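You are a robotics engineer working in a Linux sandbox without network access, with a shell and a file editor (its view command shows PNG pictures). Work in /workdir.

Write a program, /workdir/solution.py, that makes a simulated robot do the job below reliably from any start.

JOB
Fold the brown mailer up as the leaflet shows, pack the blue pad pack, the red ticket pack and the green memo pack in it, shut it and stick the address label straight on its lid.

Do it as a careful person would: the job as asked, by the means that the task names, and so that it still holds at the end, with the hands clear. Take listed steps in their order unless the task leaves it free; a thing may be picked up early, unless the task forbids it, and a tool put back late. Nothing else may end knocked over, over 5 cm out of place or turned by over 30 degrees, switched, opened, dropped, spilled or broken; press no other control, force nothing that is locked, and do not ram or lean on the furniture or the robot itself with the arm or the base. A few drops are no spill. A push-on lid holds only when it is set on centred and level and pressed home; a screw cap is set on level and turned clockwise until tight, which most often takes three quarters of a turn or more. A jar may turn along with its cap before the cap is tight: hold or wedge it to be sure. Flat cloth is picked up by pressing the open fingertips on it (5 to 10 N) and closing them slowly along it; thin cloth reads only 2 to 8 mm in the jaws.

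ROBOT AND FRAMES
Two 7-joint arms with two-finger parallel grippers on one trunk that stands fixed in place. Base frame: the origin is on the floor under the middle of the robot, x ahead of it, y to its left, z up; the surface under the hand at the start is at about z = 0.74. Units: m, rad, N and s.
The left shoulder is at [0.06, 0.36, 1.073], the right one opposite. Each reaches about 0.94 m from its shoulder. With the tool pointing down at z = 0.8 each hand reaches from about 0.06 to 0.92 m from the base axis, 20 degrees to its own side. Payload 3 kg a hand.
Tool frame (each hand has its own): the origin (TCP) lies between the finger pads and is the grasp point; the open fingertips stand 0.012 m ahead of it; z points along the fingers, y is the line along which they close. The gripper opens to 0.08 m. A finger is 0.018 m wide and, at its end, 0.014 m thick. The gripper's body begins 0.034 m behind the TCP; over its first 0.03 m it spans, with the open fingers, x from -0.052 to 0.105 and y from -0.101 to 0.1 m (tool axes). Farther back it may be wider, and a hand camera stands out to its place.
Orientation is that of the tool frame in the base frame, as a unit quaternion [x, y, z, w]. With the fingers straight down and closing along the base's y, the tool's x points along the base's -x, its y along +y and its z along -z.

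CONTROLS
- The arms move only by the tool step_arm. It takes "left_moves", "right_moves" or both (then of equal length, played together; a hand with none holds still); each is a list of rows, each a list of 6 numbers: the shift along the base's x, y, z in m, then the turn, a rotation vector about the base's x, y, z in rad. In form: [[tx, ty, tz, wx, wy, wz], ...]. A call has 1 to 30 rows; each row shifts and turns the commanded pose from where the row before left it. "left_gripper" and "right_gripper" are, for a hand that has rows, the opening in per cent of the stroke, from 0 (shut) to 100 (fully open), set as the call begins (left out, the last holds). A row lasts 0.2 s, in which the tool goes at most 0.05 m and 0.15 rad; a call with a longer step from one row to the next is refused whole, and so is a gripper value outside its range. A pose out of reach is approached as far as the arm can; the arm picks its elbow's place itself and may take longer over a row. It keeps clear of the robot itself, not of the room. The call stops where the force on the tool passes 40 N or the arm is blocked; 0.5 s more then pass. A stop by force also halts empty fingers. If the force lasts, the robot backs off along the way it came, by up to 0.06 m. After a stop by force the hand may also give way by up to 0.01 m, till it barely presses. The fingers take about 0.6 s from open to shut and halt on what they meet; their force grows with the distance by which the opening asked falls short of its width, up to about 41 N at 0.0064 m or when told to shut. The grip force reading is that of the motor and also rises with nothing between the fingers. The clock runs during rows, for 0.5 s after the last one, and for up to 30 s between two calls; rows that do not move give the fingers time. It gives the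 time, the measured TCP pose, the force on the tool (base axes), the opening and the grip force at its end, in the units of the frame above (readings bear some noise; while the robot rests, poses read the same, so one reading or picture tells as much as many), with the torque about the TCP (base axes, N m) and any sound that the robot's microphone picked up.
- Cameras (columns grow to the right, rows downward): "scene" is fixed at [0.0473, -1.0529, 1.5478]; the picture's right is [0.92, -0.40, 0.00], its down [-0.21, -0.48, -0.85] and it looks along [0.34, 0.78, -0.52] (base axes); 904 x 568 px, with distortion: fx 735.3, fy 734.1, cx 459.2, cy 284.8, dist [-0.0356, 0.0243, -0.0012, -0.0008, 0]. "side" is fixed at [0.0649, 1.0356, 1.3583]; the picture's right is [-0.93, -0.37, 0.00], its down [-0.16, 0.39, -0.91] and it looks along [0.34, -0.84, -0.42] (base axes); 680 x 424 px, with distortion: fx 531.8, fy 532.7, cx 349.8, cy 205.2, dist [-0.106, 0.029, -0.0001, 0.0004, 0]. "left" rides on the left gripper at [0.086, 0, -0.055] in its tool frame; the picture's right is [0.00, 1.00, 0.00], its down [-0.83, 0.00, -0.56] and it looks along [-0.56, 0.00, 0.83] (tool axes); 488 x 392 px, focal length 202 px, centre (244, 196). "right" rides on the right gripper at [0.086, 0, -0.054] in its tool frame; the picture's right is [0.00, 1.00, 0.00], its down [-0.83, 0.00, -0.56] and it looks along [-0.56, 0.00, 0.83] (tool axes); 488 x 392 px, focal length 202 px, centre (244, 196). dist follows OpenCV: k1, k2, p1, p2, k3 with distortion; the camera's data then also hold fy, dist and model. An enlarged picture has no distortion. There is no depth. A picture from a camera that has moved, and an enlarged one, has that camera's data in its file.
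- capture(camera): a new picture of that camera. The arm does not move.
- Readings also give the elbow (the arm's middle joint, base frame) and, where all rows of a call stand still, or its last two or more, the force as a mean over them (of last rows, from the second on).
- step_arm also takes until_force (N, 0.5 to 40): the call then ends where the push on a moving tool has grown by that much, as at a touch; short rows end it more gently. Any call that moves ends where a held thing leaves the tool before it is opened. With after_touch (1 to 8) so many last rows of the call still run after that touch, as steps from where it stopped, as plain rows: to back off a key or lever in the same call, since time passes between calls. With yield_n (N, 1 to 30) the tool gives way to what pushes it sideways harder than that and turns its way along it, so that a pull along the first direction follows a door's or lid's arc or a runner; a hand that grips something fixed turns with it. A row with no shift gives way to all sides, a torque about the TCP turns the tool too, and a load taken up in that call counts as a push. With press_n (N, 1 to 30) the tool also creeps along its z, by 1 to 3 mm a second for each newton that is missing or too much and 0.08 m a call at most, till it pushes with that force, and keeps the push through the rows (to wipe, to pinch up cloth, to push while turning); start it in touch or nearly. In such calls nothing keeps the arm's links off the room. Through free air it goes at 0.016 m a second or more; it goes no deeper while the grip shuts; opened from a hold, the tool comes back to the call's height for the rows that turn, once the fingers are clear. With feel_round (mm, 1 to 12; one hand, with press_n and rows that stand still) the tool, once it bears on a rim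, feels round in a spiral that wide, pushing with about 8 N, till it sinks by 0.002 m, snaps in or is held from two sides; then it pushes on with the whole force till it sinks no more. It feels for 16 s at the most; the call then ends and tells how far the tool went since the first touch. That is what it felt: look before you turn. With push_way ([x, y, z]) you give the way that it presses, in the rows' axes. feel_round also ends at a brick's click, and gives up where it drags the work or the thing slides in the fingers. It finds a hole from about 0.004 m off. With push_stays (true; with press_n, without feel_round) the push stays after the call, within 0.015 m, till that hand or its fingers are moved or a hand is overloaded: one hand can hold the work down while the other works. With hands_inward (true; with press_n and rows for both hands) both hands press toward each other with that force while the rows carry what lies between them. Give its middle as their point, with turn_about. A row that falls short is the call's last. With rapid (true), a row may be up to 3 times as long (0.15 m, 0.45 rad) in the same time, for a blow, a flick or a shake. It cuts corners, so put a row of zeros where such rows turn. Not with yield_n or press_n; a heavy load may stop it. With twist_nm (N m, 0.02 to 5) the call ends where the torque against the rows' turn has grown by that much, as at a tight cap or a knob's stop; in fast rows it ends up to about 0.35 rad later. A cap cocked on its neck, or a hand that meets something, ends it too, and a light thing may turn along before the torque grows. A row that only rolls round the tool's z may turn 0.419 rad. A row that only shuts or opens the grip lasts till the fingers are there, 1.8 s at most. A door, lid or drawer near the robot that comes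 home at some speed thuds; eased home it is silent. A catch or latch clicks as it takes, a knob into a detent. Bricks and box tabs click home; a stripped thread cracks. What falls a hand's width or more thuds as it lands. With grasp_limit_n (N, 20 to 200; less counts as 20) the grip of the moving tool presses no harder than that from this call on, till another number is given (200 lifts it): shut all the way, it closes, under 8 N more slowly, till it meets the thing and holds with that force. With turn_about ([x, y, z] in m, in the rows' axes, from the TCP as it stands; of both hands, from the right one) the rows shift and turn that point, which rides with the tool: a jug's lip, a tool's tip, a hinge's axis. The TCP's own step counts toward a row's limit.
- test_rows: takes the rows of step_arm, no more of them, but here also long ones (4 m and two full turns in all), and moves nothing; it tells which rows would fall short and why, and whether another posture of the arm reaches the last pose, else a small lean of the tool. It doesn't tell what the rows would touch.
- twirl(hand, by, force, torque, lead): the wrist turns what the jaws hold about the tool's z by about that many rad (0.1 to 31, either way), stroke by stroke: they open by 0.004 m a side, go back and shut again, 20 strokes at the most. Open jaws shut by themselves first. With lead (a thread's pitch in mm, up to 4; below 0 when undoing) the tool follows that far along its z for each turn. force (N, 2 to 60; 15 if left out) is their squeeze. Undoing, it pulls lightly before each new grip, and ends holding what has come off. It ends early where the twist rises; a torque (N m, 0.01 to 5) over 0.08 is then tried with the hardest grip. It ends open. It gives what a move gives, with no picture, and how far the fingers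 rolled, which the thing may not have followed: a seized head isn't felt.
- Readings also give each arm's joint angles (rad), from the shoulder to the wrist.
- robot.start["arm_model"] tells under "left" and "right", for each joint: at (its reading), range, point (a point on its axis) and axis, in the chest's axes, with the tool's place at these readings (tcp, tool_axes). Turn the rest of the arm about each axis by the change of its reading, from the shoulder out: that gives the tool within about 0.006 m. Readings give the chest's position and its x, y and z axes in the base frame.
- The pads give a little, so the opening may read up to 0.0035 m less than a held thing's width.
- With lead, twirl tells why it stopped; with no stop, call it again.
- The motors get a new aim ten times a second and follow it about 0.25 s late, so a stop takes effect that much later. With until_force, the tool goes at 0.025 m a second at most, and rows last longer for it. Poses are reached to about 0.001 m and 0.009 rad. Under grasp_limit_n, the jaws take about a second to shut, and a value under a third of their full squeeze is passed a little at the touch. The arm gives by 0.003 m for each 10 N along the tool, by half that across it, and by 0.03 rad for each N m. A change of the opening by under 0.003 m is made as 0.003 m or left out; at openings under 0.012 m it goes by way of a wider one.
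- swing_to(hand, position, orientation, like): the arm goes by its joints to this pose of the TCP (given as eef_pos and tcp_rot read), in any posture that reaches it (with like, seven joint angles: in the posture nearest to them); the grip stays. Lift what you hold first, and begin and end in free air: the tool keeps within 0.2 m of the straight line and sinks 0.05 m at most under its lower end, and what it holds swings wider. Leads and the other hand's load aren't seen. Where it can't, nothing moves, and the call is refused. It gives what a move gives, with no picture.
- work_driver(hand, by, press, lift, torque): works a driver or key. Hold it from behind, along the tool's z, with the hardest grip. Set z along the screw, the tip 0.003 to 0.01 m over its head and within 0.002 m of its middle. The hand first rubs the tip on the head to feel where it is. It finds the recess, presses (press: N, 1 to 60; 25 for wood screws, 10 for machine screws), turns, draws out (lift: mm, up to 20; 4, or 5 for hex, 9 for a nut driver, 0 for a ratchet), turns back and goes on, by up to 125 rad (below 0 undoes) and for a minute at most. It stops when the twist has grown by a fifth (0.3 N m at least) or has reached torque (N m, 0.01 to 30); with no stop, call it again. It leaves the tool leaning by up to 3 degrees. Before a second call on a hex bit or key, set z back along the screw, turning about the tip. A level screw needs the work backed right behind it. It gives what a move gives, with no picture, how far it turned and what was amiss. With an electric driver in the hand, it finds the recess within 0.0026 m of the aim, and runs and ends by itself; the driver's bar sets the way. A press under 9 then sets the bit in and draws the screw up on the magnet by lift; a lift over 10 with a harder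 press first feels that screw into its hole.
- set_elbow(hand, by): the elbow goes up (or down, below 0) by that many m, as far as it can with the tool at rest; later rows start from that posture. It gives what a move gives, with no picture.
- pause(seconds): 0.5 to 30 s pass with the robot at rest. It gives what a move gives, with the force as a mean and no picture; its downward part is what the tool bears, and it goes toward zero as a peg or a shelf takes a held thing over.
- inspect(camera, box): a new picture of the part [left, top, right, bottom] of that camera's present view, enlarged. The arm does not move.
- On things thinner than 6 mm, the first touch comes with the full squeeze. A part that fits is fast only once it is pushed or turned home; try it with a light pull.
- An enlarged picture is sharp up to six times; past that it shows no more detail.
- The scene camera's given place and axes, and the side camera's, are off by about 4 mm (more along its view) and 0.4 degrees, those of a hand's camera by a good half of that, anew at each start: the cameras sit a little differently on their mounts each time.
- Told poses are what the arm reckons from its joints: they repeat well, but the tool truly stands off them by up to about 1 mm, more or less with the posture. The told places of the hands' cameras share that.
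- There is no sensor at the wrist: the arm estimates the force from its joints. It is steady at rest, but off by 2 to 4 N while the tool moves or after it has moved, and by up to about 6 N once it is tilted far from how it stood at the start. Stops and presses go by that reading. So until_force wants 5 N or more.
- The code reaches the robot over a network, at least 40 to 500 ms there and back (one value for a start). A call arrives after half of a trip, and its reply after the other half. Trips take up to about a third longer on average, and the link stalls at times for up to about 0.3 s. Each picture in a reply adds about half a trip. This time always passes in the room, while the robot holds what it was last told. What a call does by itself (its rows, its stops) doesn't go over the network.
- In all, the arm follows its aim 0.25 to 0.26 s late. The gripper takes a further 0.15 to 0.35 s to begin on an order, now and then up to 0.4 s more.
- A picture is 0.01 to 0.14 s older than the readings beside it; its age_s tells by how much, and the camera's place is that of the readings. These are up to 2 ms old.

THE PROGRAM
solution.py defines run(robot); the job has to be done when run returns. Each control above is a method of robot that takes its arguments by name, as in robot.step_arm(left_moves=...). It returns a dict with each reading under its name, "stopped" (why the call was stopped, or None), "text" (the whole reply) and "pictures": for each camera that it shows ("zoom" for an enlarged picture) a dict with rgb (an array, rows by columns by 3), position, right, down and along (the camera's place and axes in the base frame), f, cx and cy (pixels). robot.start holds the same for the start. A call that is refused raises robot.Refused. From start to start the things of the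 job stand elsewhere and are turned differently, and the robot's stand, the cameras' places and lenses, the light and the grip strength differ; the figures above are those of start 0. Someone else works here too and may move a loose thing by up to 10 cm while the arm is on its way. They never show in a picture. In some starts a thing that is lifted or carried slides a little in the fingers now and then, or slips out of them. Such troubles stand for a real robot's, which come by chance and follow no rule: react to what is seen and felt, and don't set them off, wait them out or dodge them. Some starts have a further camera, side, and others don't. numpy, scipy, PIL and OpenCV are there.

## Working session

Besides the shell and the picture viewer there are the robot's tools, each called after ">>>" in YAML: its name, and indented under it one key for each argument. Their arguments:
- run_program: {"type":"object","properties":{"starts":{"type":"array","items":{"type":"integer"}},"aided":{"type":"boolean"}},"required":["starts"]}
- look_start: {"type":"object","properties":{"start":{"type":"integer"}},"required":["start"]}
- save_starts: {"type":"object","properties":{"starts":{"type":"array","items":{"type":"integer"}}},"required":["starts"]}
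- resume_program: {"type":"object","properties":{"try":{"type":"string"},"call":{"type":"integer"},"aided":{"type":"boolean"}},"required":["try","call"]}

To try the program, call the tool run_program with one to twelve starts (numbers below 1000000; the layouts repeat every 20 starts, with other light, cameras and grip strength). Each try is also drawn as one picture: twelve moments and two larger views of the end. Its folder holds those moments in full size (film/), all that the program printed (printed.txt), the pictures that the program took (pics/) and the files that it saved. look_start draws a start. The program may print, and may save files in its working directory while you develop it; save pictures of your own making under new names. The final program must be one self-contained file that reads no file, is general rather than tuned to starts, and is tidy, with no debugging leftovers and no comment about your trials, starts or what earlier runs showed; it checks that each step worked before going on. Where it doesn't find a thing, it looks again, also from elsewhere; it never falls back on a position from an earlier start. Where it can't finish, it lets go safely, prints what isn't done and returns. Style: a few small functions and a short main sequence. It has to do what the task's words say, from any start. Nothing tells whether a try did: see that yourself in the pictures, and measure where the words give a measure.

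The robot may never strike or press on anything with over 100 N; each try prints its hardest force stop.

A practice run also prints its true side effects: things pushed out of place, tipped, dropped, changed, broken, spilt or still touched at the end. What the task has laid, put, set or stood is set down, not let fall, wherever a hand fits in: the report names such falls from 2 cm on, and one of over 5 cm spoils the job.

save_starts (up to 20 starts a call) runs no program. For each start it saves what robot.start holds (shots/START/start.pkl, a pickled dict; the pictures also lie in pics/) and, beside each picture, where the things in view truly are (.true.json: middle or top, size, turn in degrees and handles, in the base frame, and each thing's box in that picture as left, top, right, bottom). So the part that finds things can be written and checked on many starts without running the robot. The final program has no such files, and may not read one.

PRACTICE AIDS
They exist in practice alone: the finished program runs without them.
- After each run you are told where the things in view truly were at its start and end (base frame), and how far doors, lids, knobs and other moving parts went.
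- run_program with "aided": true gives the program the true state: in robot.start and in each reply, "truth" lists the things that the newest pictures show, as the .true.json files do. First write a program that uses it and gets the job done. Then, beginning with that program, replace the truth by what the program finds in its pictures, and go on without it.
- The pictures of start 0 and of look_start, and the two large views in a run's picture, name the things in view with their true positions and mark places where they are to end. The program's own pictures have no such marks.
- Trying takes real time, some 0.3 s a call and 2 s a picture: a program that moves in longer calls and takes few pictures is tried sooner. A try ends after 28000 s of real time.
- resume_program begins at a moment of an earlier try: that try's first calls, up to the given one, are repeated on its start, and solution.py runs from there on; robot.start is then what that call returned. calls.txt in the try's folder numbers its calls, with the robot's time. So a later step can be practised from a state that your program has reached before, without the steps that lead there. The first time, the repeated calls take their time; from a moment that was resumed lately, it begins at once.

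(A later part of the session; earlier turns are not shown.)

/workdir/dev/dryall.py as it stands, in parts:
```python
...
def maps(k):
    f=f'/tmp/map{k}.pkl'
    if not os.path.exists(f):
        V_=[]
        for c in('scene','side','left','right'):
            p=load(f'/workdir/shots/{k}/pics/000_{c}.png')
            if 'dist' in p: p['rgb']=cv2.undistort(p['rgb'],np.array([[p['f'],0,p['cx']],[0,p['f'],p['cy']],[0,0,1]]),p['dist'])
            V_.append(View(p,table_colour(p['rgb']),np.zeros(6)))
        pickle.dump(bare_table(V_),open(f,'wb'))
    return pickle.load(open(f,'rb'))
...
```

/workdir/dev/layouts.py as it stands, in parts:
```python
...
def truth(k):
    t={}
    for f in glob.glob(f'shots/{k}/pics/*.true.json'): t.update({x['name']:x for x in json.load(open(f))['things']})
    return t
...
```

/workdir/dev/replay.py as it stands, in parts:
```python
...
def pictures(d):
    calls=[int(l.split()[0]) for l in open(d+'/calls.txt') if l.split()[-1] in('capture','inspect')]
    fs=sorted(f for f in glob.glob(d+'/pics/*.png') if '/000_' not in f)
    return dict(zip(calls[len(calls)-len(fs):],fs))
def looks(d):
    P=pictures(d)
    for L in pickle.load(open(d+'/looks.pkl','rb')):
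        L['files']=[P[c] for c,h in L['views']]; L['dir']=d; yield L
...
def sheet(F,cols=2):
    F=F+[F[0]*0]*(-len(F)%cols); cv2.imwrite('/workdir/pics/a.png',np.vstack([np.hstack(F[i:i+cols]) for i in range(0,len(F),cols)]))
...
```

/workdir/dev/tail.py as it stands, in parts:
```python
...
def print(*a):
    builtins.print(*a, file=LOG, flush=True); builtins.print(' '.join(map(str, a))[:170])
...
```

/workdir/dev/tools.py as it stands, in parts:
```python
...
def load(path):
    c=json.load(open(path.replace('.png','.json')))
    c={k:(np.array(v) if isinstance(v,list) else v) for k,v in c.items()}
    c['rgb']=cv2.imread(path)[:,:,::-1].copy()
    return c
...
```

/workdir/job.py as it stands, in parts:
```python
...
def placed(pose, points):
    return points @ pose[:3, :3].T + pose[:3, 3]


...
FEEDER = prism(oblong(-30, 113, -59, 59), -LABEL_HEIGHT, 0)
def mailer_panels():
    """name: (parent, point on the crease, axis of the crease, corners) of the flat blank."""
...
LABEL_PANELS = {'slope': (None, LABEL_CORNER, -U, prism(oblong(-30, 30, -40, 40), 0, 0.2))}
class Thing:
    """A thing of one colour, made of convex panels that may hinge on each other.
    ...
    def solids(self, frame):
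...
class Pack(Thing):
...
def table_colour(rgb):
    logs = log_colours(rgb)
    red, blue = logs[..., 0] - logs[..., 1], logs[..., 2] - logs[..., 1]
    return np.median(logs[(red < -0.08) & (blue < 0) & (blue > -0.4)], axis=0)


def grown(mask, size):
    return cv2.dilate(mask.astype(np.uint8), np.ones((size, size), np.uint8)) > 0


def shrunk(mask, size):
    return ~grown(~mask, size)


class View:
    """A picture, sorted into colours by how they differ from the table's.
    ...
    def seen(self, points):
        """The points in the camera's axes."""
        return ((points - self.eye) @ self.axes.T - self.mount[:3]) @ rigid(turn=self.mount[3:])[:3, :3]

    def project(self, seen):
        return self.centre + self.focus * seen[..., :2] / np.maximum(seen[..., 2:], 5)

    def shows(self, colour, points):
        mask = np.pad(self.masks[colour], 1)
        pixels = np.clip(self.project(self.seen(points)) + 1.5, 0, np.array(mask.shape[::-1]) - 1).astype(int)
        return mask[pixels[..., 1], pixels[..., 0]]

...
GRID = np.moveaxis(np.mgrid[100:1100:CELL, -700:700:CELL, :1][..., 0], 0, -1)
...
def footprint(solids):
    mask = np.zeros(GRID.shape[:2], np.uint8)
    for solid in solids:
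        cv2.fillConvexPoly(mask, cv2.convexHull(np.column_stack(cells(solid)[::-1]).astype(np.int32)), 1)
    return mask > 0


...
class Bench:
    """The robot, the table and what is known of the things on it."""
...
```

>>> run_program:
  starts: [20,29,37,1]
  aided: true

```text
start 20: the program ran to its end; ended at 405 s after 180 calls; force stops 2, the hardest at 40 N; side effects: none; picture: runs/079_start20/film.png
truly, at the start (base frame, m): brown mailer middle [0.364, -0.102, 0.741], turned -110.0 degrees; blue pad pack middle [0.436, 0.201, 0.748], turned 97.0 degrees; brown mailer inside top [0.367, -0.104, 0.743], turned -110.0 degrees; red ticket pack middle [0.604, 0.192, 0.748], turned 84.0 degrees; green memo pack middle [0.326, 0.205, 0.748], turned 75.0 degrees; address label middle [0.532, -0.34, 0.816], turned -80.0 degrees; label feeder middle [0.584, -0.33, 0.777], turned -80.0 degrees; brown mailer right lid wing middle [0.492, -0.253, 0.741], turned to 0.0 degrees (shut 90.0, open 0.0); brown mailer right back ear middle [0.409, -0.228, 0.741], turned to 0.0 degrees (shut 90.0, open 0.0); brown mailer lid middle [0.526, -0.161, 0.741], turned to -0.0 degrees (shut 90.0, open 0.0); brown mailer back wall middle [0.446, -0.132, 0.741], turned to -0.0 degrees (shut 90.0, open 0.0); brown mailer tuck flap middle [0.603, -0.188, 0.741], turned to -0.0 degrees (shut 90.0, open 0.0); brown mailer right outer wall middle [0.323, -0.214, 0.741], turned to -0.0 degrees (shut 90.0, open 0.0); brown mailer right wall top middle [0.31, -0.251, 0.741], turned to -0.0 degrees (shut 90.0, open 0.0); brown mailer right inner wall middle [0.297, -0.286, 0.741], turned to -0.0 degrees (shut 90.0, open 0.0); brown mailer left lid wing middle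 [0.558, -0.068, 0.741], turned to 0.0 degrees (shut 90.0, open 0.0)
truly, at the end (base frame, m): brown mailer middle [0.364, 0.006, 0.753], turned -111.0 degrees; blue pad pack middle [0.734, 0.234, 0.748], turned 180.0 degrees; brown mailer inside top [0.368, 0.004, 0.754], turned -111.0 degrees; red ticket pack middle [0.54, 0.265, 0.748], turned 0.0 degrees; green memo pack middle [0.325, 0.222, 0.748], turned 68.0 degrees; address label middle [0.532, -0.34, 0.816], turned -80.0 degrees; label feeder middle [0.584, -0.33, 0.777], turned -80.0 degrees; brown mailer left inner wall middle [0.434, 0.189, 0.753], turned to -0.1 degrees (shut 90.0, open 0.0); brown mailer left wall top middle [0.421, 0.153, 0.753], turned to -0.1 degrees (shut 90.0, open 0.0); brown mailer right lid wing middle [0.488, -0.147, 0.742], turned to 0.0 degrees (shut 90.0, open 0.0); brown mailer left front ear middle [0.331, 0.129, 0.787], turned to 1.2 degrees (shut 90.0, open 0.0); brown mailer left outer wall middle [0.407, 0.117, 0.753], turned to 0.3 degrees (shut 90.0, open 0.0); brown mailer right back ear middle [0.406, -0.12, 0.742], turned to 0.0 degrees (shut 90.0, open 0.0); brown mailer right inner wall middle [0.294, -0.177, 0.753], turned to -0.1 degrees (shut 90.0, open 0.0); brown mailer right wall top middle [0.307, -0.141, 0.753], turned to -0.1 degrees (shut 90.0, open 0.0); brown mailer right outer wall middle [0.321, -0.105, 0.753], turned to 0.1 degrees (shut 90.0, open 0.0)
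truly, parts that move: brown mailer right lid wing turns from 90 (shut) to 0 (open) degrees: 0 at the start, 0 to 0 on the way, 0 at the end; brown mailer right back ear turns from 90 (shut) to 0 (open) degrees: 0 at the start, 0 to 0.1 on the way, 0 at the end; brown mailer lid turns from 90 (shut) to 0 (open) degrees: -0 at the start, -0.5 to 0.2 on the way, -0.4 at the end; brown mailer back wall turns from 90 (shut) to 0 (open) degrees: -0 at the start, -0 to 34.8 on the way, 12.7 at the end; brown mailer tuck flap turns from 90 (shut) to 0 (open) degrees: -0 at the start, -0 to -0 on the way, 0 at the end; brown mailer right outer wall turns from 90 (shut) to 0 (open) degrees: -0 at the start, -0 to 2.9 on the way, 0.1 at the end; brown mailer right wall top turns from 90 (shut) to 0 (open) degrees: -0 at the start, -0.1 to -0 on the way, -0.1 at the end; brown mailer right inner wall turns from 90 (shut) to 0 (open) degrees: -0 at the start, -0.1 to -0 on the way, -0.1 at the end
   #100 fold_front_wall stopped in row 6 (left hand): the force on the tool passed its limit at 40 N (the readings []
raise the front wall: right hand: stopped in row 6 (left hand): the force on the tool passed its limit at 40 N (the readings are from after the stop); the commanded pose 
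   #128 fold_front_wall stopped in row 10 (left hand): the force on the tool passed its limit at 40 N (the reading []
raise the front wall: right hand: stopped in row 10 (left hand): the force on the tool passed its limit at 40 N (the readings are from after the stop); the commanded pose
 #158 334s work brown NOT FOUND [359.3   9.6 -21.7] q0.31 s0.61 err[0.3 0.6 0.3] front=48/29 back=0/14
 #174 386s crease brown NOT FOUND [358.8   8.  -21.8] q0.37 s0.70 err[-6.2  2.  -0.8] front=82/30 back=0/13
raise the front wall: the fold "front" stands at 34 degrees
NOT DONE

start 29: the program ran to its end; ended at 1384 s after 632 calls; force stops 1, the hardest at 40 N; side effects: none; picture: runs/079_start29/film.png
truly, at the start (base frame, m): brown mailer middle [0.481, 0.087, 0.741], turned -123.0 degrees; blue pad pack middle [0.679, 0.35, 0.748], turned 148.0 degrees; brown mailer inside top [0.484, 0.085, 0.743], turned -123.0 degrees; red ticket pack middle [0.698, 0.238, 0.748], turned 9.0 degrees; green memo pack middle [0.413, 0.321, 0.748], turned 123.0 degrees; address label middle [0.647, -0.212, 0.816], turned -119.0 degrees; brown mailer lid middle [0.626, -0.007, 0.741], turned to -0.0 degrees (shut 90.0, open 0.0); brown mailer tuck flap middle [0.694, -0.051, 0.741], turned to -0.0 degrees (shut 90.0, open 0.0); brown mailer right lid wing middle [0.572, -0.089, 0.741], turned to 0.0 degrees (shut 90.0, open 0.0); brown mailer back wall middle [0.554, 0.04, 0.741], turned to -0.0 degrees (shut 90.0, open 0.0); brown mailer left lid wing middle [0.678, 0.076, 0.741], turned to 0.0 degrees (shut 90.0, open 0.0); brown mailer right back ear middle [0.497, -0.046, 0.741], turned to 0.0 degrees (shut 90.0, open 0.0); label feeder middle [0.694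, -0.237, 0.777], turned -119.0 degrees; brown mailer left back ear middle [0.609, 0.127, 0.741], turned to 0.0 degrees (shut 90.0, open 0.0); brown mailer left front ear middle [0.465, 0.22, 0.741], turned to -0.0 degrees (shut 90.0, open 0.0); brown mailer left inner wall middle [0.587, 0.251, 0.741], turned to -0.0 degrees (shut 90.0, open 0.0)
truly, at the end (base frame, m): brown mailer middle [0.503, -0.001, 0.741], turned -91.0 degrees; blue pad pack middle [0.504, -0.003, 0.751], turned -91.0 degrees; brown mailer inside top [0.507, -0.001, 0.743], turned -91.0 degrees; red ticket pack middle [0.504, -0.004, 0.767], turned 90.0 degrees; green memo pack middle [0.504, 0.009, 0.783], turned -91.0 degrees; address label middle [0.507, -0.017, 0.812], turned -91.0 degrees; brown mailer right wall top middle [0.503, -0.081, 0.813], turned to 88.7 degrees (shut 90.0, open 0.0); brown mailer left wall top middle [0.504, 0.08, 0.813], turned to 88.8 degrees (shut 90.0, open 0.0); brown mailer right outer wall middle [0.503, -0.084, 0.777], turned to 89.6 degrees (shut 90.0, open 0.0); brown mailer left outer wall middle [0.504, 0.083, 0.777], turned to 89.6 degrees (shut 90.0, open 0.0); brown mailer left front ear middle [0.475, 0.08, 0.776], turned to 89.5 degrees (shut 90.0, open 0.0); brown mailer right front ear middle [0.474, -0.08, 0.776], turned to 89.7 degrees (shut 90.0, open 0.0); brown mailer right lid wing middle [0.505, -0.071, 0.784], turned to 93.5 degrees (shut 90.0, open 0.0); brown mailer right inner wall middle [0.503, -0.077, 0.778], turned to 90.7 degrees (shut 90.0, open 0.0); brown mailer left inner wall middle [0.504, 0.076, 0.778], turned to 90.6 degrees (shut 90.0, open 0.0); brown mailer left lid wing middle [0.506, 0.066, 0.785], turned to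 101.2 degrees (shut 90.0, open 0.0)
truly, parts that move: brown mailer lid turns from 90 (shut) to 0 (open) degrees: -0 at the start, -102 to 91.5 on the way, 91.5 at the end; brown mailer tuck flap turns from 90 (shut) to 0 (open) degrees: -0 at the start, -0 to 113.9 on the way, 88.1 at the end; brown mailer right lid wing turns from 90 (shut) to 0 (open) degrees: 0 at the start, -11.5 to 168.7 on the way, 93.5 at the end; brown mailer back wall turns from 90 (shut) to 0 (open) degrees: -0 at the start, -0 to 146.8 on the way, 91.1 at the end; brown mailer left lid wing turns from 90 (shut) to 0 (open) degrees: 0 at the start, -1.4 to 164.3 on the way, 101.2 at the end; brown mailer right back ear turns from 90 (shut) to 0 (open) degrees: 0 at the start, -24.5 to 164.7 on the way, 90 at the end; brown mailer left back ear turns from 90 (shut) to 0 (open) degrees: 0 at the start, -24.5 to 153 on the way, 89.5 at the end; brown mailer left front ear turns from 90 (shut) to 0 (open) degrees: -0 at the start, -7.6 to 154.7 on the way, 89.5 at the end
   #72 drag stopped in row 2 (left hand): the force on the tool passed its limit at 40 N (the readings []
 #243 555s locate_all green NOT FOUND [501.7 383.5   0.9] q0.00 s0.00 err[-2.3 -2.5 -0.1]
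 #338 788s locate_all blue NOT FOUND [675.2 348.7 -32. ] q1.00 s0.46 err[-3.8 -1.3 -0. ]
 #338 788s locate_all green NOT FOUND [500.9 383.4   0.7] q0.00 s0.17 err[-3.1 -2.6 -0.3]
 #433 986s put_in green NOT FOUND [500.9 383.3   1. ] q0.00 s0.00 err[-3.1 -2.7  0. ]
 #439 1001s fetch green NOT FOUND [502.3 384.5  -0.3] q0.27 s0.50 err[-1.7 -1.5 -1.3]
 #442 1006s fetch green NOT FOUND [502.3 384.5  -0.3] q0.00 s0.00 err[-1.7 -1.5 -1.3]
 #448 1020s fetch green NOT FOUND [502.3 385.7   1.3] q0.32 s0.33 err[-1.7 -0.3  0.3]
 #451 1026s fetch green NOT FOUND [502.3 385.7   1.3] q0.00 s0.00 err[-1.7 -0.3  0.3]
 #457 1040s fetch green NOT FOUND [502.7 385.4   1.5] q0.17 s0.33 err[-1.3 -0.6  0.5]
 #460 1045s fetch green NOT FOUND [502.7 385.4   1.5] q0.00 s0.00 err[-1.3 -0.6  0.5]
put the packs in: the green memo pack does not stay in place
 #474 1076s locate_all green NOT FOUND [491.9 384.8   1.1] q0.00 s0.17 err[-12.1  -1.2   0.1]
 #496 1112s put_in green NOT FOUND [491.9 384.8   1.1] q0.00 s0.00 err[-12.1  -1.2   0.1]
END #632 1383s cpu 72

start 37: the program ran to its end; ended at 940 s after 393 calls; force stops 0; side effects: none; picture: runs/079_start37/film.png
truly, at the start (base frame, m): brown mailer middle [0.378, -0.078, 0.741], turned -77.0 degrees; blue pad pack middle [0.481, 0.238, 0.748], turned 97.0 degrees; brown mailer inside top [0.382, -0.077, 0.743], turned -77.0 degrees; red ticket pack middle [0.626, 0.241, 0.748], turned -139.0 degrees; green memo pack middle [0.359, 0.246, 0.748], turned -127.0 degrees; address label middle [0.51, -0.332, 0.816], turned -68.0 degrees; label feeder middle [0.559, -0.312, 0.777], turned -68.0 degrees; mailer leaflet middle [0.821, -0.083, 0.873], turned -80.0 degrees; brown mailer right lid wing middle [0.568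, -0.133, 0.741], turned to 0.0 degrees (shut 90.0, open 0.0); brown mailer right back ear middle [0.485, -0.158, 0.741], turned to 0.0 degrees (shut 90.0, open 0.0); brown mailer tuck flap middle [0.625, -0.019, 0.741], turned to -0.0 degrees (shut 90.0, open 0.0); brown mailer lid middle [0.546, -0.038, 0.741], turned to -0.0 degrees (shut 90.0, open 0.0); brown mailer right inner wall middle [0.424, -0.268, 0.741], turned to -0.0 degrees (shut 90.0, open 0.0); brown mailer right wall top middle [0.415, -0.231, 0.741], turned to -0.0 degrees (shut 90.0, open 0.0); brown mailer back wall middle [0.463, -0.057, 0.741], turned to -0.0 degrees (shut 90.0, open 0.0); brown mailer right outer wall middle [0.406, -0.193, 0.741], turned to -0.0 degrees (shut 90.0, open 0.0)
truly, at the end (base frame, m): brown mailer middle [0.497, 0.028, 0.741], turned -97.0 degrees; blue pad pack middle [0.481, 0.325, 0.748], turned -179.0 degrees; brown mailer inside top [0.501, 0.028, 0.743], turned -97.0 degrees; red ticket pack middle [0.735, 0.264, 0.748], turned 134.0 degrees; green memo pack middle [0.615, 0.31, 0.748], turned 158.0 degrees; address label middle [0.51, -0.332, 0.816], turned -68.0 degrees; label feeder middle [0.559, -0.312, 0.777], turned -68.0 degrees; brown mailer right lid wing middle [0.516, -0.043, 0.863], turned to 98.7 degrees (shut 90.0, open 0.0); brown mailer left lid wing middle [0.534, 0.091, 0.863], turned to 101.8 degrees (shut 90.0, open 0.0); brown mailer right wall top middle [0.487, -0.051, 0.813], turned to 89.9 degrees (shut 90.0, open 0.0); brown mailer left wall top middle [0.508, 0.108, 0.813], turned to 89.4 degrees (shut 90.0, open 0.0); brown mailer tuck flap middle [0.55, 0.022, 0.944], turned to 6.7 degrees (shut 90.0, open 0.0); brown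 mailer right outer wall middle [0.486, -0.054, 0.777], turned to 89.6 degrees (shut 90.0, open 0.0); brown mailer left front ear middle [0.479, 0.112, 0.776], turned to 89.5 degrees (shut 90.0, open 0.0); brown mailer left outer wall middle [0.508, 0.111, 0.777], turned to 89.6 degrees (shut 90.0, open 0.0); brown mailer right back ear middle [0.516, -0.055, 0.776], turned to 89.5 degrees (shut 90.0, open 0.0)
truly, parts that move: brown mailer right lid wing turns from 90 (shut) to 0 (open) degrees: 0 at the start, -12.8 to 170 on the way, 98.7 at the end; brown mailer right back ear turns from 90 (shut) to 0 (open) degrees: 0 at the start, -27.8 to 167.6 on the way, 89.5 at the end; brown mailer tuck flap turns from 90 (shut) to 0 (open) degrees: -0 at the start, -0 to 20.7 on the way, 6.7 at the end; brown mailer lid turns from 90 (shut) to 0 (open) degrees: -0 at the start, -4.4 to 12 on the way, -1.4 at the end; brown mailer right inner wall turns from 90 (shut) to 0 (open) degrees: -0 at the start, -0 to 107.5 on the way, 89.6 at the end; brown mailer right wall top turns from 90 (shut) to 0 (open) degrees: -0 at the start, -0.5 to 99.2 on the way, 89.9 at the end; brown mailer back wall turns from 90 (shut) to 0 (open) degrees: -0 at the start, -0 to 148 on the way, 89.4 at the end; brown mailer right outer wall turns from 90 (shut) to 0 (open) degrees: -0 at the start, -0 to 90.3 on the way, 89.6 at the end
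 #24 55s make_room blue NOT FOUND [480. 325.   0.] q1.00 s0.62 err[-1.  0. -1.]
 #55 124s make_room green NOT FOUND [615.  310.  -22.5] q1.00 s0.29 err[ 0.   0.  -0.5]
 #60 133s locate_all blue NOT FOUND [478.6 324.4   0.6] q1.00 s0.62 err[-2.4 -0.6 -0.4]
 #60 133s locate_all green NOT FOUND [614.  311.7 -22. ] q1.00 s0.25 err[-1.   1.7 -0. ]
   #269 lock_side stopped in row 3 (right hand): the held thing left the tool; the commanded pose is now the []
fold the right wing: the fold "right wing" stands at 116 degrees
fold the left wing and the tuck: the fold "left wing" stands at 121 degrees
fold the left wing and the tuck: the fold "left wing" stands at 120 degrees
fold the left wing and the tuck: the fold "left wing" stands at 120 degrees
NOT DONE

start 1: the program ran to its end; ended at 151 s after 61 calls; force stops 0; side effects: ticket pack on the floor; ticket pack was dropped, not set down; red ticket pack was let fall 72 cm into its place; picture: runs/079_start1/film.png
truly, at the start (base frame, m): brown mailer middle [0.408, -0.011, 0.741], turned -88.0 degrees; blue pad pack middle [0.54, 0.322, 0.748], turned -169.0 degrees; brown mailer inside top [0.412, -0.011, 0.743], turned -88.0 degrees; red ticket pack middle [0.585, 0.219, 0.748], turned -166.0 degrees; green memo pack middle [0.34, 0.358, 0.748], turned 65.0 degrees; address label middle [0.501, -0.23, 0.816], turned -75.0 degrees; label feeder middle [0.552, -0.217, 0.777], turned -75.0 degrees; brown mailer right lid wing middle [0.583, -0.101, 0.741], turned to 0.0 degrees (shut 90.0, open 0.0); brown mailer lid middle [0.58, -0.003, 0.741], turned to -0.0 degrees (shut 90.0, open 0.0); brown mailer tuck flap middle [0.661, 0.0, 0.741], turned to -0.0 degrees (shut 90.0, open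 0.0); brown mailer right back ear middle [0.497, -0.11, 0.741], turned to 0.0 degrees (shut 90.0, open 0.0); brown mailer left inner wall middle [0.399, 0.185, 0.741], turned to -0.0 degrees (shut 90.0, open 0.0); brown mailer back wall middle [0.495, -0.007, 0.741], turned to -0.0 degrees (shut 90.0, open 0.0); brown mailer left wall top middle [0.401, 0.147, 0.741], turned to -0.0 degrees (shut 90.0, open 0.0); brown mailer right outer wall middle [0.413, -0.13, 0.741], turned to -0.0 degrees (shut 90.0, open 0.0); brown mailer right wall top middle [0.414, -0.169, 0.741], turned to -0.0 degrees (shut 90.0, open 0.0)
truly, at the end (base frame, m): brown mailer middle [0.408, -0.011, 0.741], turned -88.0 degrees; blue pad pack middle [0.69, 0.341, 0.748], turned 90.0 degrees; brown mailer inside top [0.412, -0.011, 0.743], turned -88.0 degrees; red ticket pack middle [0.439, 0.57, 0.008], turned -173.0 degrees; green memo pack middle [0.34, 0.358, 0.748], turned 65.0 degrees; address label middle [0.501, -0.23, 0.816], turned -75.0 degrees; label feeder middle [0.552, -0.217, 0.777], turned -75.0 degrees; brown mailer right inner wall middle [0.416, -0.206, 0.741], turned to -0.0 degrees (shut 90.0, open 0.0); brown mailer left inner wall middle [0.399, 0.185, 0.741], turned to -0.0 degrees (shut 90.0, open 0.0); brown mailer right wall top middle [0.414, -0.169, 0.741], turned to -0.0 degrees (shut 90.0, open 0.0); brown mailer left wall top middle [0.401, 0.147, 0.741], turned to -0.0 degrees (shut 90.0, open 0.0); brown mailer right outer wall middle [0.413, -0.13, 0.741], turned to -0.0 degrees (shut 90.0, open 0.0); brown mailer left outer wall middle [0.402, 0.108, 0.741], turned to -0.0 degrees (shut 90.0, open 0.0); brown mailer left back ear middle [0.489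, 0.095, 0.741], turned to 0.0 degrees (shut 90.0, open 0.0); brown mailer right back ear middle [0.497, -0.11, 0.741], turned to 0.0 degrees (shut 90.0, open 0.0); brown mailer left lid wing middle [0.575, 0.095, 0.741], turned to 0.0 degrees (shut 90.0, open 0.0)
truly, parts that move: brown mailer right lid wing turns from 90 (shut) to 0 (open) degrees: 0 at the start, 0 to 0 on the way, 0 at the end; brown mailer lid turns from 90 (shut) to 0 (open) degrees: -0 at the start, -0 to -0 on the way, -0 at the end; brown mailer tuck flap turns from 90 (shut) to 0 (open) degrees: -0 at the start, -0 to -0 on the way, -0 at the end; brown mailer right back ear turns from 90 (shut) to 0 (open) degrees: 0 at the start, 0 to 0 on the way, 0 at the end; brown mailer left inner wall turns from 90 (shut) to 0 (open) degrees: -0 at the start, -0 to -0 on the way, -0 at the end; brown mailer back wall turns from 90 (shut) to 0 (open) degrees: -0 at the start, -0 to -0 on the way, -0 at the end; brown mailer left wall top turns from 90 (shut) to 0 (open) degrees: -0 at the start, -0 to -0 on the way, -0 at the end; brown mailer right outer wall turns from 90 (shut) to 0 (open) degrees: -0 at the start, -0 to -0 on the way, -0 at the end
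   #35 set_down  ['heard: thud']
 #39 92s make_room red NOT FOUND [435. 430.   0.] q0.00 s0.00 err[  -4. -140.   -7.]
 #42 101s make_room red NOT FOUND [435. 430.   0.] q0.00 s0.00 err[  -4. -140.   -7.]
 #45 110s make_room red NOT FOUND [435. 430.   0.] q0.00 s0.00 err[  -4. -140.   -7.]
make room: cannot find the red ticket pack
 #47 110s make_room red NOT FOUND [435. 430.   0.] q0.00 s0.00 err[  -4. -140.   -7.]
 #50 121s make_room red NOT FOUND [435. 430.   0.] q0.00 s0.00 err[  -4. -140.   -7.]
 #53 131s make_room red NOT FOUND [435. 430.   0.] q0.00 s0.00 err[  -4. -140.   -7.]
make room: cannot find the red ticket pack
 #55 131s make_room red NOT FOUND [435. 430.   0.] q0.00 s0.00 err[  -4. -140.   -7.]
 #58 142s make_room red NOT FOUND [435. 430.   0.] q0.00 s0.00 err[  -4. -140.   -7.]
 #61 151s make_room red NOT FOUND [435. 430.   0.] q0.00 s0.00 err[  -4. -140.   -7.]
make room: cannot find the red ticket pack
NOT DONE
```

```bash
cd /workdir
cut -c1-150 runs/079_start1/log.txt | head -24; sed -n '26,38p' runs/079_start1/calls.txt | tr '\n' ';'; ls runs/079_start1/film; echo; cut -c1-150 runs/079_start20/log.txt | sed -n '1,60p'
```

```text
== 0 find the things #0 0s cpu 0
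 #8 14s survey blue [539.9 318.7  10.9] q0.98 s0.75 err[-0.1 -3.3 -0.1]
 #8 14s survey red [584.6 216.3  14.3] q0.96 s0.79 err[-0.4 -2.7  0.3]
 #8 14s survey green [340.1 354.4  65.5] q0.89 s0.62 err[ 0.1 -3.6  0.5]
 #8 14s survey white [ 500.4 -230.6   14.8] q0.94 s1.00 err[-0.6 -0.6 -0.2] slope0 pitch0 z76
== 1 make room #8 14s cpu 14
 #10 14s make_room blue [539.7 318.6  11. ] q1.00 s0.75 err[-0.3 -3.4 -0. ]
 #10 14s make_room red [584.2 216.1  14. ] q0.91 s0.79 err[-0.8 -2.9  0. ]
 #10 14s make_room green [340.4 354.5  65.5] q1.00 s0.46 err[ 0.4 -3.5  0.5]
 #14 36s fetch blue [540.7 320.7  11. ] q1.00 s0.54 err[ 0.7 -1.3  0. ]
 #26 65s make_room blue [689.  336.2 -89.8] q1.00 s0.46 err[-1.  -4.8  0.2]
 #29 71s fetch red [585.7 217.7  14.2] q0.97 s0.38 err[ 0.7 -1.3  0.2]
   #35 set_down  ['heard: thud']
 #39 92s make_room red NOT FOUND [435. 430.   0.] q0.00 s0.00 err[  -4. -140.   -7.]
 #42 101s make_room red NOT FOUND [435. 430.   0.] q0.00 s0.00 err[  -4. -140.   -7.]
 #45 110s make_room red NOT FOUND [435. 430.   0.] q0.00 s0.00 err[  -4. -140.   -7.]
make room: cannot find the red ticket pack
 #47 110s make_room blue [688.7 336.6 -90. ] q1.00 s0.50 err[-1.3 -4.4  0. ]
 #47 110s make_room red NOT FOUND [435. 430.   0.] q0.00 s0.00 err[  -4. -140.   -7.]
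 #47 110s make_room green [340.1 354.5  65.3] q1.00 s0.38 err[ 0.1 -3.5  0.3]
 #50 121s make_room red NOT FOUND [435. 430.   0.] q0.00 s0.00 err[  -4. -140.   -7.]
 #53 131s make_room red NOT FOUND [435. 430.   0.] q0.00 s0.00 err[  -4. -140.   -7.]
make room: cannot find the red ticket pack
 #55 131s make_room blue [688.7 336.2 -90. ] q1.00 s0.50 err[-1.3 -4.8  0. ]
26 65.7 s capture;27 71.3 s step_arm;28 71.4 s capture;29 71.6 s capture;30 73.5 s step_arm;31 76.8 s step_arm;32 78.4 s step_arm;33 80.8 s step_arm;34 82.8 s step_arm;35 85.0 s step_arm;36 87.0 s step_arm;37 91.5 s step_arm;38 91.7 s capture;00_0s.png
01_26s.png
02_32s.png
03_50s.png
04_65s.png
05_77s.png
06_83s.png
07_97s.png
08_112s.png
09_131s.png
10_138s.png
11_151s.png

== 0 find the things #0 0s cpu 0
 #8 15s survey blue [437.3 198.5 -82.6] q0.95 s0.75 err[ 1.3 -2.5  0.4]
 #8 15s survey red [605.4 188.9  84. ] q0.99 s0.67 err[ 1.4 -3.1  0. ]
 #8 15s survey green [328.1 203.2  74.7] q0.79 s0.62 err[ 2.1 -1.8 -0.3]
 #8 15s survey white [ 530.4 -340.6   10.7] q0.72 s1.00 err[-1.6 -0.6  0.7] slope0 pitch0 z76
== 1 make room #8 15s cpu 11
 #10 15s make_room blue [437.  198.4 -83. ] q0.96 s0.50 err[ 1.  -2.6  0. ]
 #10 15s make_room red [605.3 188.6  84. ] q1.00 s0.62 err[ 1.3 -3.4 -0. ]
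 #10 15s make_room green [328.1 202.9  74.5] q0.91 s0.62 err[ 2.1 -2.1 -0.5]
 #14 34s fetch blue [436.7 199.3 -82.6] q0.96 s0.54 err[ 0.7 -1.7  0.4]
 #24 56s make_room blue [734.8 230.3  -0.8] q1.00 s0.46 err[ 0.8 -3.7 -0.8]
 #28 65s fetch red [545.7 210.7  82.1] q0.91 s0.58 err[ 2.7 -0.3 -0.9]
 #31 69s fetch red [543.6 211.4  82.6] q1.00 s0.46 err[ 0.6  0.4 -0.4]
 #41 92s make_room red [540.7 261.9   0.1] q1.00 s0.75 err[ 0.7 -3.1  0.1]
 #45 102s fetch green [332.6 219.2  75.2] q0.80 s0.42 err[ 6.6 14.2  0.2]
 #48 105s fetch green [331.4 213.3  74.1] q0.63 s0.38 err[ 5.4  8.3 -0.9]
 #51 109s fetch green [332.  217.3  74.8] q0.61 s0.38 err[ 6.  12.3 -0.2]
 #61 131s make_room green [326.7 219.8  67.2] q0.94 s0.62 err[ 1.7 -2.2 -0.8]
== 2 raise the front wall #61 131s cpu 19
 #63 131s locate_all brown [ 363.9 -102.9  -20. ] q0.98 s0.98 err[-0.1 -0.9 -0. ] 
 #63 131s locate_all blue [734.9 230.1  -0.7] q1.00 s0.46 err[ 0.9 -3.9 -0.7]
 #63 131s locate_all red [540.6 261.8   0.1] q1.00 s0.75 err[ 0.6 -3.2  0.1]
 #63 131s locate_all green [326.6 219.8  67.2] q0.91 s0.62 err[ 1.6 -2.2 -0.8]
  place [349.9   7.1 -20. ]
 #66 138s drag brown [ 363.3 -103.5  -19.7] q0.85 s0.73 err[-0.7 -1.5  0.3] 
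 #75 158s drag brown [339.7 -22.1 -21.5] q0.99 s0.98 err[ 0.7 -0.1 -0.5] 
  place [345.7   7.9 -21.5]
 #78 164s drag brown [338.5 -23.  -21.1] q0.81 s0.84 err[-0.5 -1.  -0.1] 
 #86 179s drag brown [346.1   2.  -22.3] q0.99 s0.98 err[ 0.1  0.  -0.3] 
  place [344.1   2.  -22.3]
 #90 186s pin brown [345.8  -0.8 -22.3] q0.81 s0.80 err[-0.2 -2.8 -0.3] 
 #96 196s work brown [345.9  -1.4 -22.3] q0.74 s0.82 err[-0.1 -3.4 -0.3] 
   #100 fold_front_wall stopped in row 6 (left hand): the force on the tool passed its limit at 40 N (the readings []
raise the front wall: right hand: stopped in row 6 (left hand): the force on the tool passed its limit at 40 N (the readings are from after the stop);
 #108 225s locate_all brown [347.9   0.5 -22.2] q0.99 s0.98 err[ 0.9 -0.5 -0.2] front=0/1
 #108 225s locate_all blue [734.3 231.2  -0.7] q0.99 s0.62 err[ 0.3 -2.8 -0.7]
 #108 225s locate_all red [540.3 263.   -0.3] q0.95 s0.75 err[ 0.3 -2.  -0.3]
 #108 225s locate_all green [326.1 220.6  67.4] q0.68 s0.54 err[ 1.1 -1.4 -0.6]
  place [349.9  10.5 -22.2]
 #112 233s pin brown [347.8  -1.5 -22.2] q0.82 s0.79 err[ 0.8 -2.5 -0.2] 
 #118 242s work brown [347.5  -3.4 -22.1] q0.83 s0.79 err[-0.5 -4.4 -0.1] 
   #125 fold_front_wall right F [-31.5   6.9  17. ]
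   #126 fold_front_wall right F [-30.7   6.9  16.5]
   #127 fold_front_wall right F [-30.6   6.9  16.4]
   #128 fold_front_wall stopped in row 10 (left hand): the force on the tool passed its limit at 40 N (the reading []
raise the front wall: right hand: stopped in row 10 (left hand): the force on the tool passed its limit at 40 N (the readings are from after the stop)
 #136 296s locate_all brown [354.3  -4.1 -21.5] q0.91 s0.96 err[-0.7 -0.1 -0.5] tilt12 front=48/29 back=0/12
 #136 296s locate_all blue [734.5 230.9  -0.5] q0.99 s0.62 err[ 0.5 -3.1 -0.5]
 #136 296s locate_all red [540.3 262.8   0. ] q0.94 s0.79 err[ 0.3 -2.2  0. ]
 #136 296s locate_all green [326.1 220.1  67.1] q0.90 s0.58 err[ 1.1 -1.9 -0.9]
  place [360.3  15.9 -21.5]
 #140 303s drag brown [354.   -4.  -21.3] q0.91 s0.82 err[-1.  -0.  -0.3] tilt12 front=48/29 back=0/12
 #148 318s drag brown [359.7   8.4 -21.9] q0.90 s0.96 err[-0.3  0.4  0.1] tilt13 front=47/29 back=0/13
  place [357.7   8.4 -21.9]
 #152 325s pin brown [359.3   9.6 -21.7] q0.75 s0.79 err[-0.7  1.6  0.3] tilt13 front=48/29 back=0/13
 #158 334s work brown NOT FOUND [359.3   9.6 -21.7] q0.31 s0.61 err[0.3 0.6 0.3] front=48/29 back=0/14
 #161 345s work brown [358.8   8.  -21.8] q0.62 s0.73 err[-0.2  0.   0.2] back=0/14
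   #168 fold_front_wall right F [-27.2   6.7  18.1]
   #169 fold_front_wall right F [-26.5   6.6  17.5]
   #170 fold_front_wall right F [-26.3   6.7  17.3]
```

View /workdir/runs/079_start1/film.png

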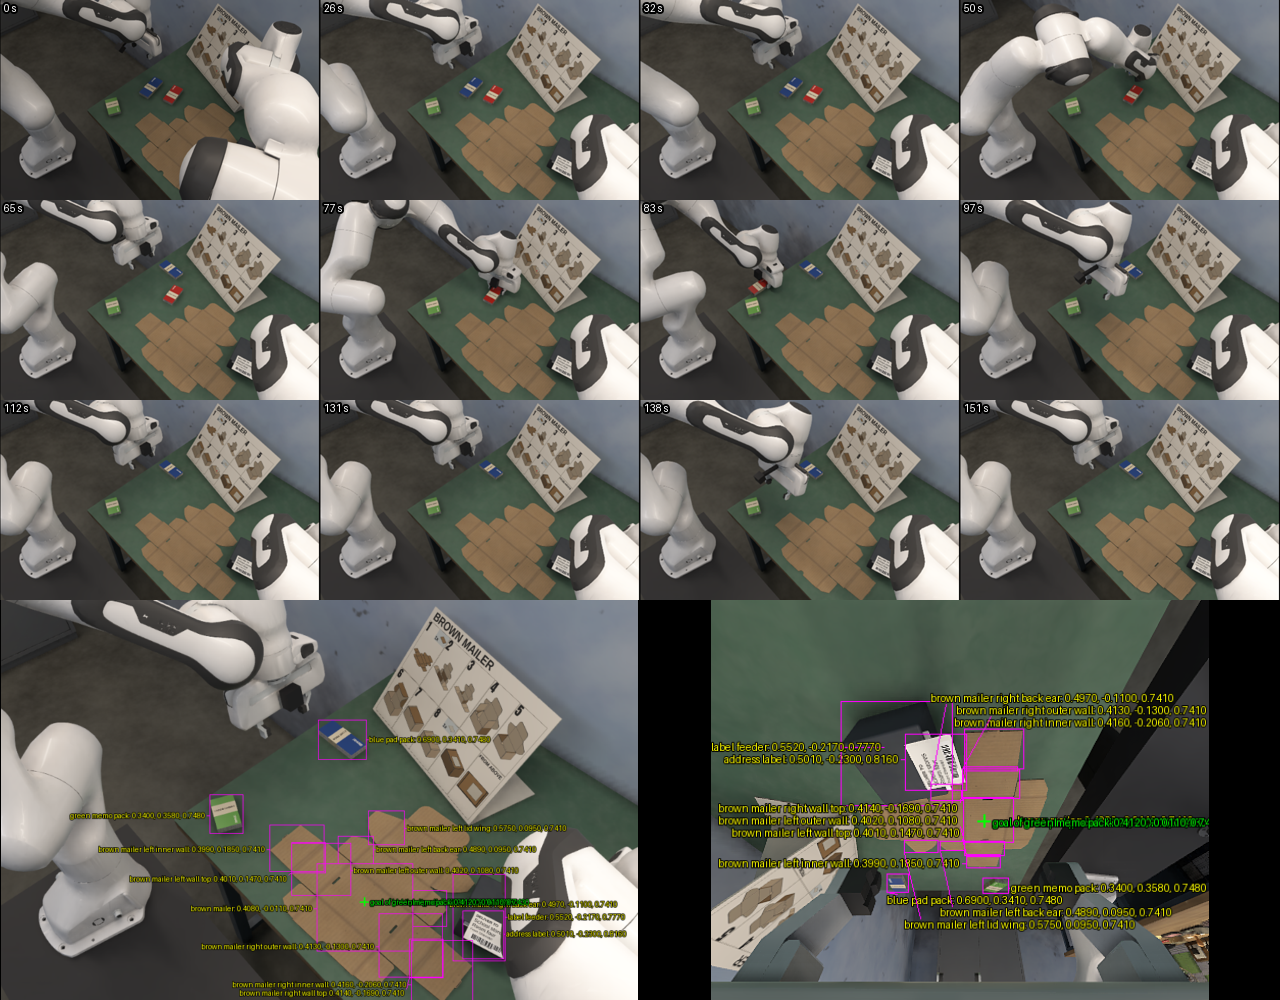

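```bash
cd /workdir && export OMP_NUM_THREADS=1 OPENBLAS_NUM_THREADS=1 && cat > dev/maps.py <<'E'
"""python dev/maps.py RUN... : ortho pictures of the survey with the table map"""
import sys,glob,pickle; sys.path[:0]=['/workdir','/workdir/dev']
from job import *; from replay import *
F=[]
for r in sys.argv[1:]:
    d=glob.glob(f'/workdir/runs/{r}')[0]; P=pictures(d); cams=next(looks(d))['cams']; S=pickle.load(open(d+'/state1.pkl','rb'))
    M={k:np.unpackbits(m)[:GRID[...,0].size].reshape(GRID.shape[:2])>0 for k,m in S['maps'].items()}
    views=[]
    for c in sorted(P)[:4]:
        h=P[c].split('_')[-1][:-4]; p=load(P[c]); v=View(p,cams[h][1],cams[h][0]); views.append(v)
        G=np.moveaxis(np.mgrid[100:1100:2.5,-700:700:2.5,:1][...,0],0,-1); px=((v.project(v.seen(G))+.5)/2-.5).astype(np.float32)
        im=cv2.remap(p['rgb'][:,:,::-1].copy(),px[...,0],px[...,1],cv2.INTER_LINEAR)
        for m,col in((v.shows('table',G),(0,255,255)),(np.kron(M['table'],np.ones((2,2)))>0,(255,0,255))):
            cv2.drawContours(im,cv2.findContours(m.astype(np.uint8),cv2.RETR_LIST,cv2.CHAIN_APPROX_NONE)[0],-1,col,1)
        F.append(cv2.resize(im[::-1,::-1],None,fx=.7,fy=.7,interpolation=cv2.INTER_AREA))
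    t=np.argwhere(M['table']); print(r,'x',100+5*t[:,0].min(),100+5*t[:,0].max(),'y',-700+5*t[:,1].min(),-700+5*t[:,1].max())
sheet(F,4)
E
python dev/maps.py 079_start1 079_start20 079_start29
```

```text
079_start1 x 245 1040 y -700 435
079_start20 x 245 905 y -700 290
079_start29 x 345 1095 y -700 435
```

View /workdir/pics/a.png

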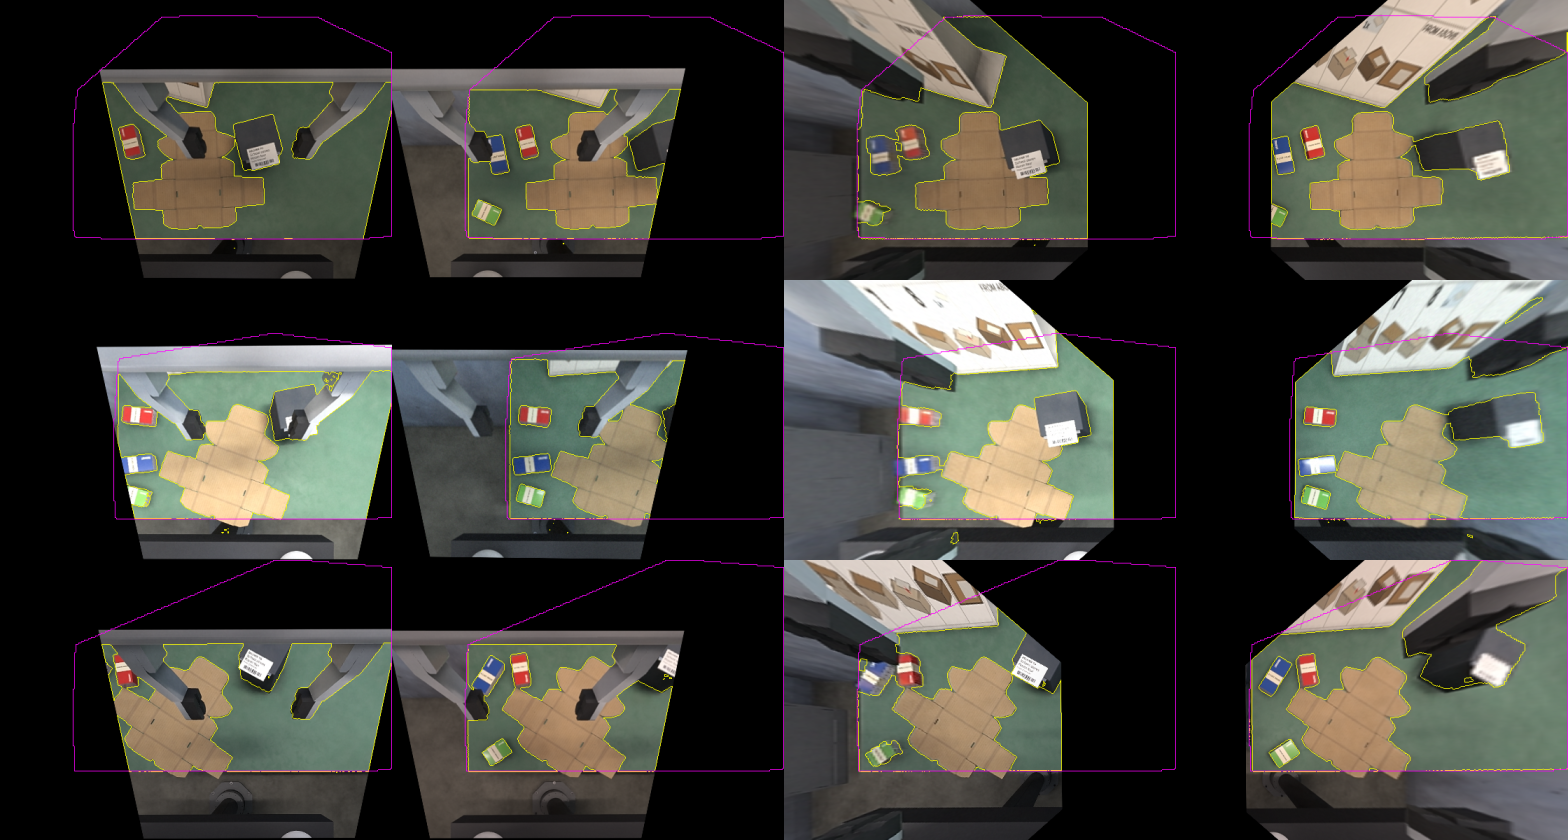

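```bash
cd /workdir && export OMP_NUM_THREADS=1 OPENBLAS_NUM_THREADS=1 && cat > /tmp/ext.py <<'E'
import sys,pickle; sys.path[:0]=['/workdir','/workdir/dev']
from job import *; from tools import load; from layouts import truth
F=[]; out={}
for k in range(20):
    V_=[];P_=[]
    for c in('left','right','side','scene'):
        p=load(f'/workdir/shots/{k}/pics/000_{c}.png')
        if 'dist' in p: p['rgb']=cv2.undistort(p['rgb'],np.array([[p['f'],0,p['cx']],[0,p['f'],p['cy']],[0,0,1]]),p['dist'])
        V_.append(View(p,table_colour(p['rgb']),np.zeros(6))); P_.append(p)
    votes=np.sum([v.shows('table',GRID) for v in V_],0); m=grown(shrunk(votes>=1,5),5)
    n,parts=cv2.connectedComponents(m.astype(np.uint8)); m=parts==np.bincount(parts[parts>0]).argmax()
    front=int(np.median([c.argmax() for c in m.T[60:190] if c.any()])); left=int(np.percentile([np.flatnonzero(r).max() for r in m[front+3:front+80] if r.any()],60))
    t=truth(k); b=t['brown mailer']; lf=t.get('mailer leaflet'); fd=t['label feeder']
    out[k]=dict(front=100+5*front,left=-700+5*left,bare=m)
    print(k,'front',100+5*front,'left',-700+5*left,'blank',[round(1000*x) for x in b['centre'][:2]],b['yaw']+90,'feeder',[round(1000*x) for x in fd['centre'][:2]],'leaflet',lf and ([round(1000*x) for x in lf['centre'][:2]],lf['yaw']+90,lf['size']))
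    im=np.dstack([m*60,m*110,m*60]).astype(np.uint8); im[front,:]=255; im[:,left]=255
    B=Bench.__new__(Bench); things=[Thing('brown mailer','brown',mailer_panels()),Pack('blue pad pack','blue',120,52),Pack('red ticket pack','red',100,50),Pack('green memo pack','green',85,55),Thing('address label','white',LABEL_PANELS)]
    for th,col in zip(things,((60,120,180),(255,80,0),(0,0,255),(0,255,0),(255,255,255))):
        x=t[th.name]; th.state.update(x=x['centre'][0]*1000,y=x['centre'][1]*1000,yaw=x['yaw']+90*(th.colour in('brown','white')))
        if th.colour=='white': im[footprint([placed(th.frame,FEEDER)])]=120
        im[footprint(th.solids(th.frame))]=col
    im=np.ascontiguousarray(im[::-1,::-1][20:,30:]); cv2.putText(im,str(k),(3,14),0,.5,(255,255,0),1); F.append(im)
pickle.dump(out,open('/workdir/dev/tables.pkl','wb'))
cv2.imwrite('/workdir/pics/a.png',np.vstack([np.hstack(F[i:i+5]) for i in range(0,20,5)]))
E
python /tmp/ext.py
```

```text
0 front 465 left 275 blank [363, -102] -20.0 feeder [584, -330] leaflet None
1 front 245 left 425 blank [408, -11] 2.0 feeder [552, -217] leaflet None
2 front 415 left 330 blank [443, 19] -19.0 feeder [700, -275] leaflet None
3 front 245 left 385 blank [373, -21] -5.0 feeder [579, -288] leaflet ([853, 119], 5.0, [0.42, 0.193, 0.265])
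4 front 350 left 435 blank [526, 2] 13.0 feeder [685, -219] leaflet None
5 front 295 left 485 blank [409, 103] -4.0 feeder [611, -174] leaflet None
6 front 415 left 480 blank [402, 108] -12.0 feeder [648, -152] leaflet ([861, 76], 5.0, [0.42, 0.193, 0.265])
7 front 345 left 285 blank [492, -128] -1.0 feeder [642, -333] leaflet None
8 front 240 left 355 blank [367, -53] -16.0 feeder [537, -311] leaflet ([828, -98], 7.0, [0.42, 0.193, 0.265])Traceback (most recent call last):
  File "/tmp/ext.py", line 13, in <module>
    t=truth(k); b=t['brown mailer']; lf=t.get('mailer leaflet'); fd=t['label feeder']
                                                                    ~^^^^^^^^^^^^^^^^
KeyError: 'label feeder'
```

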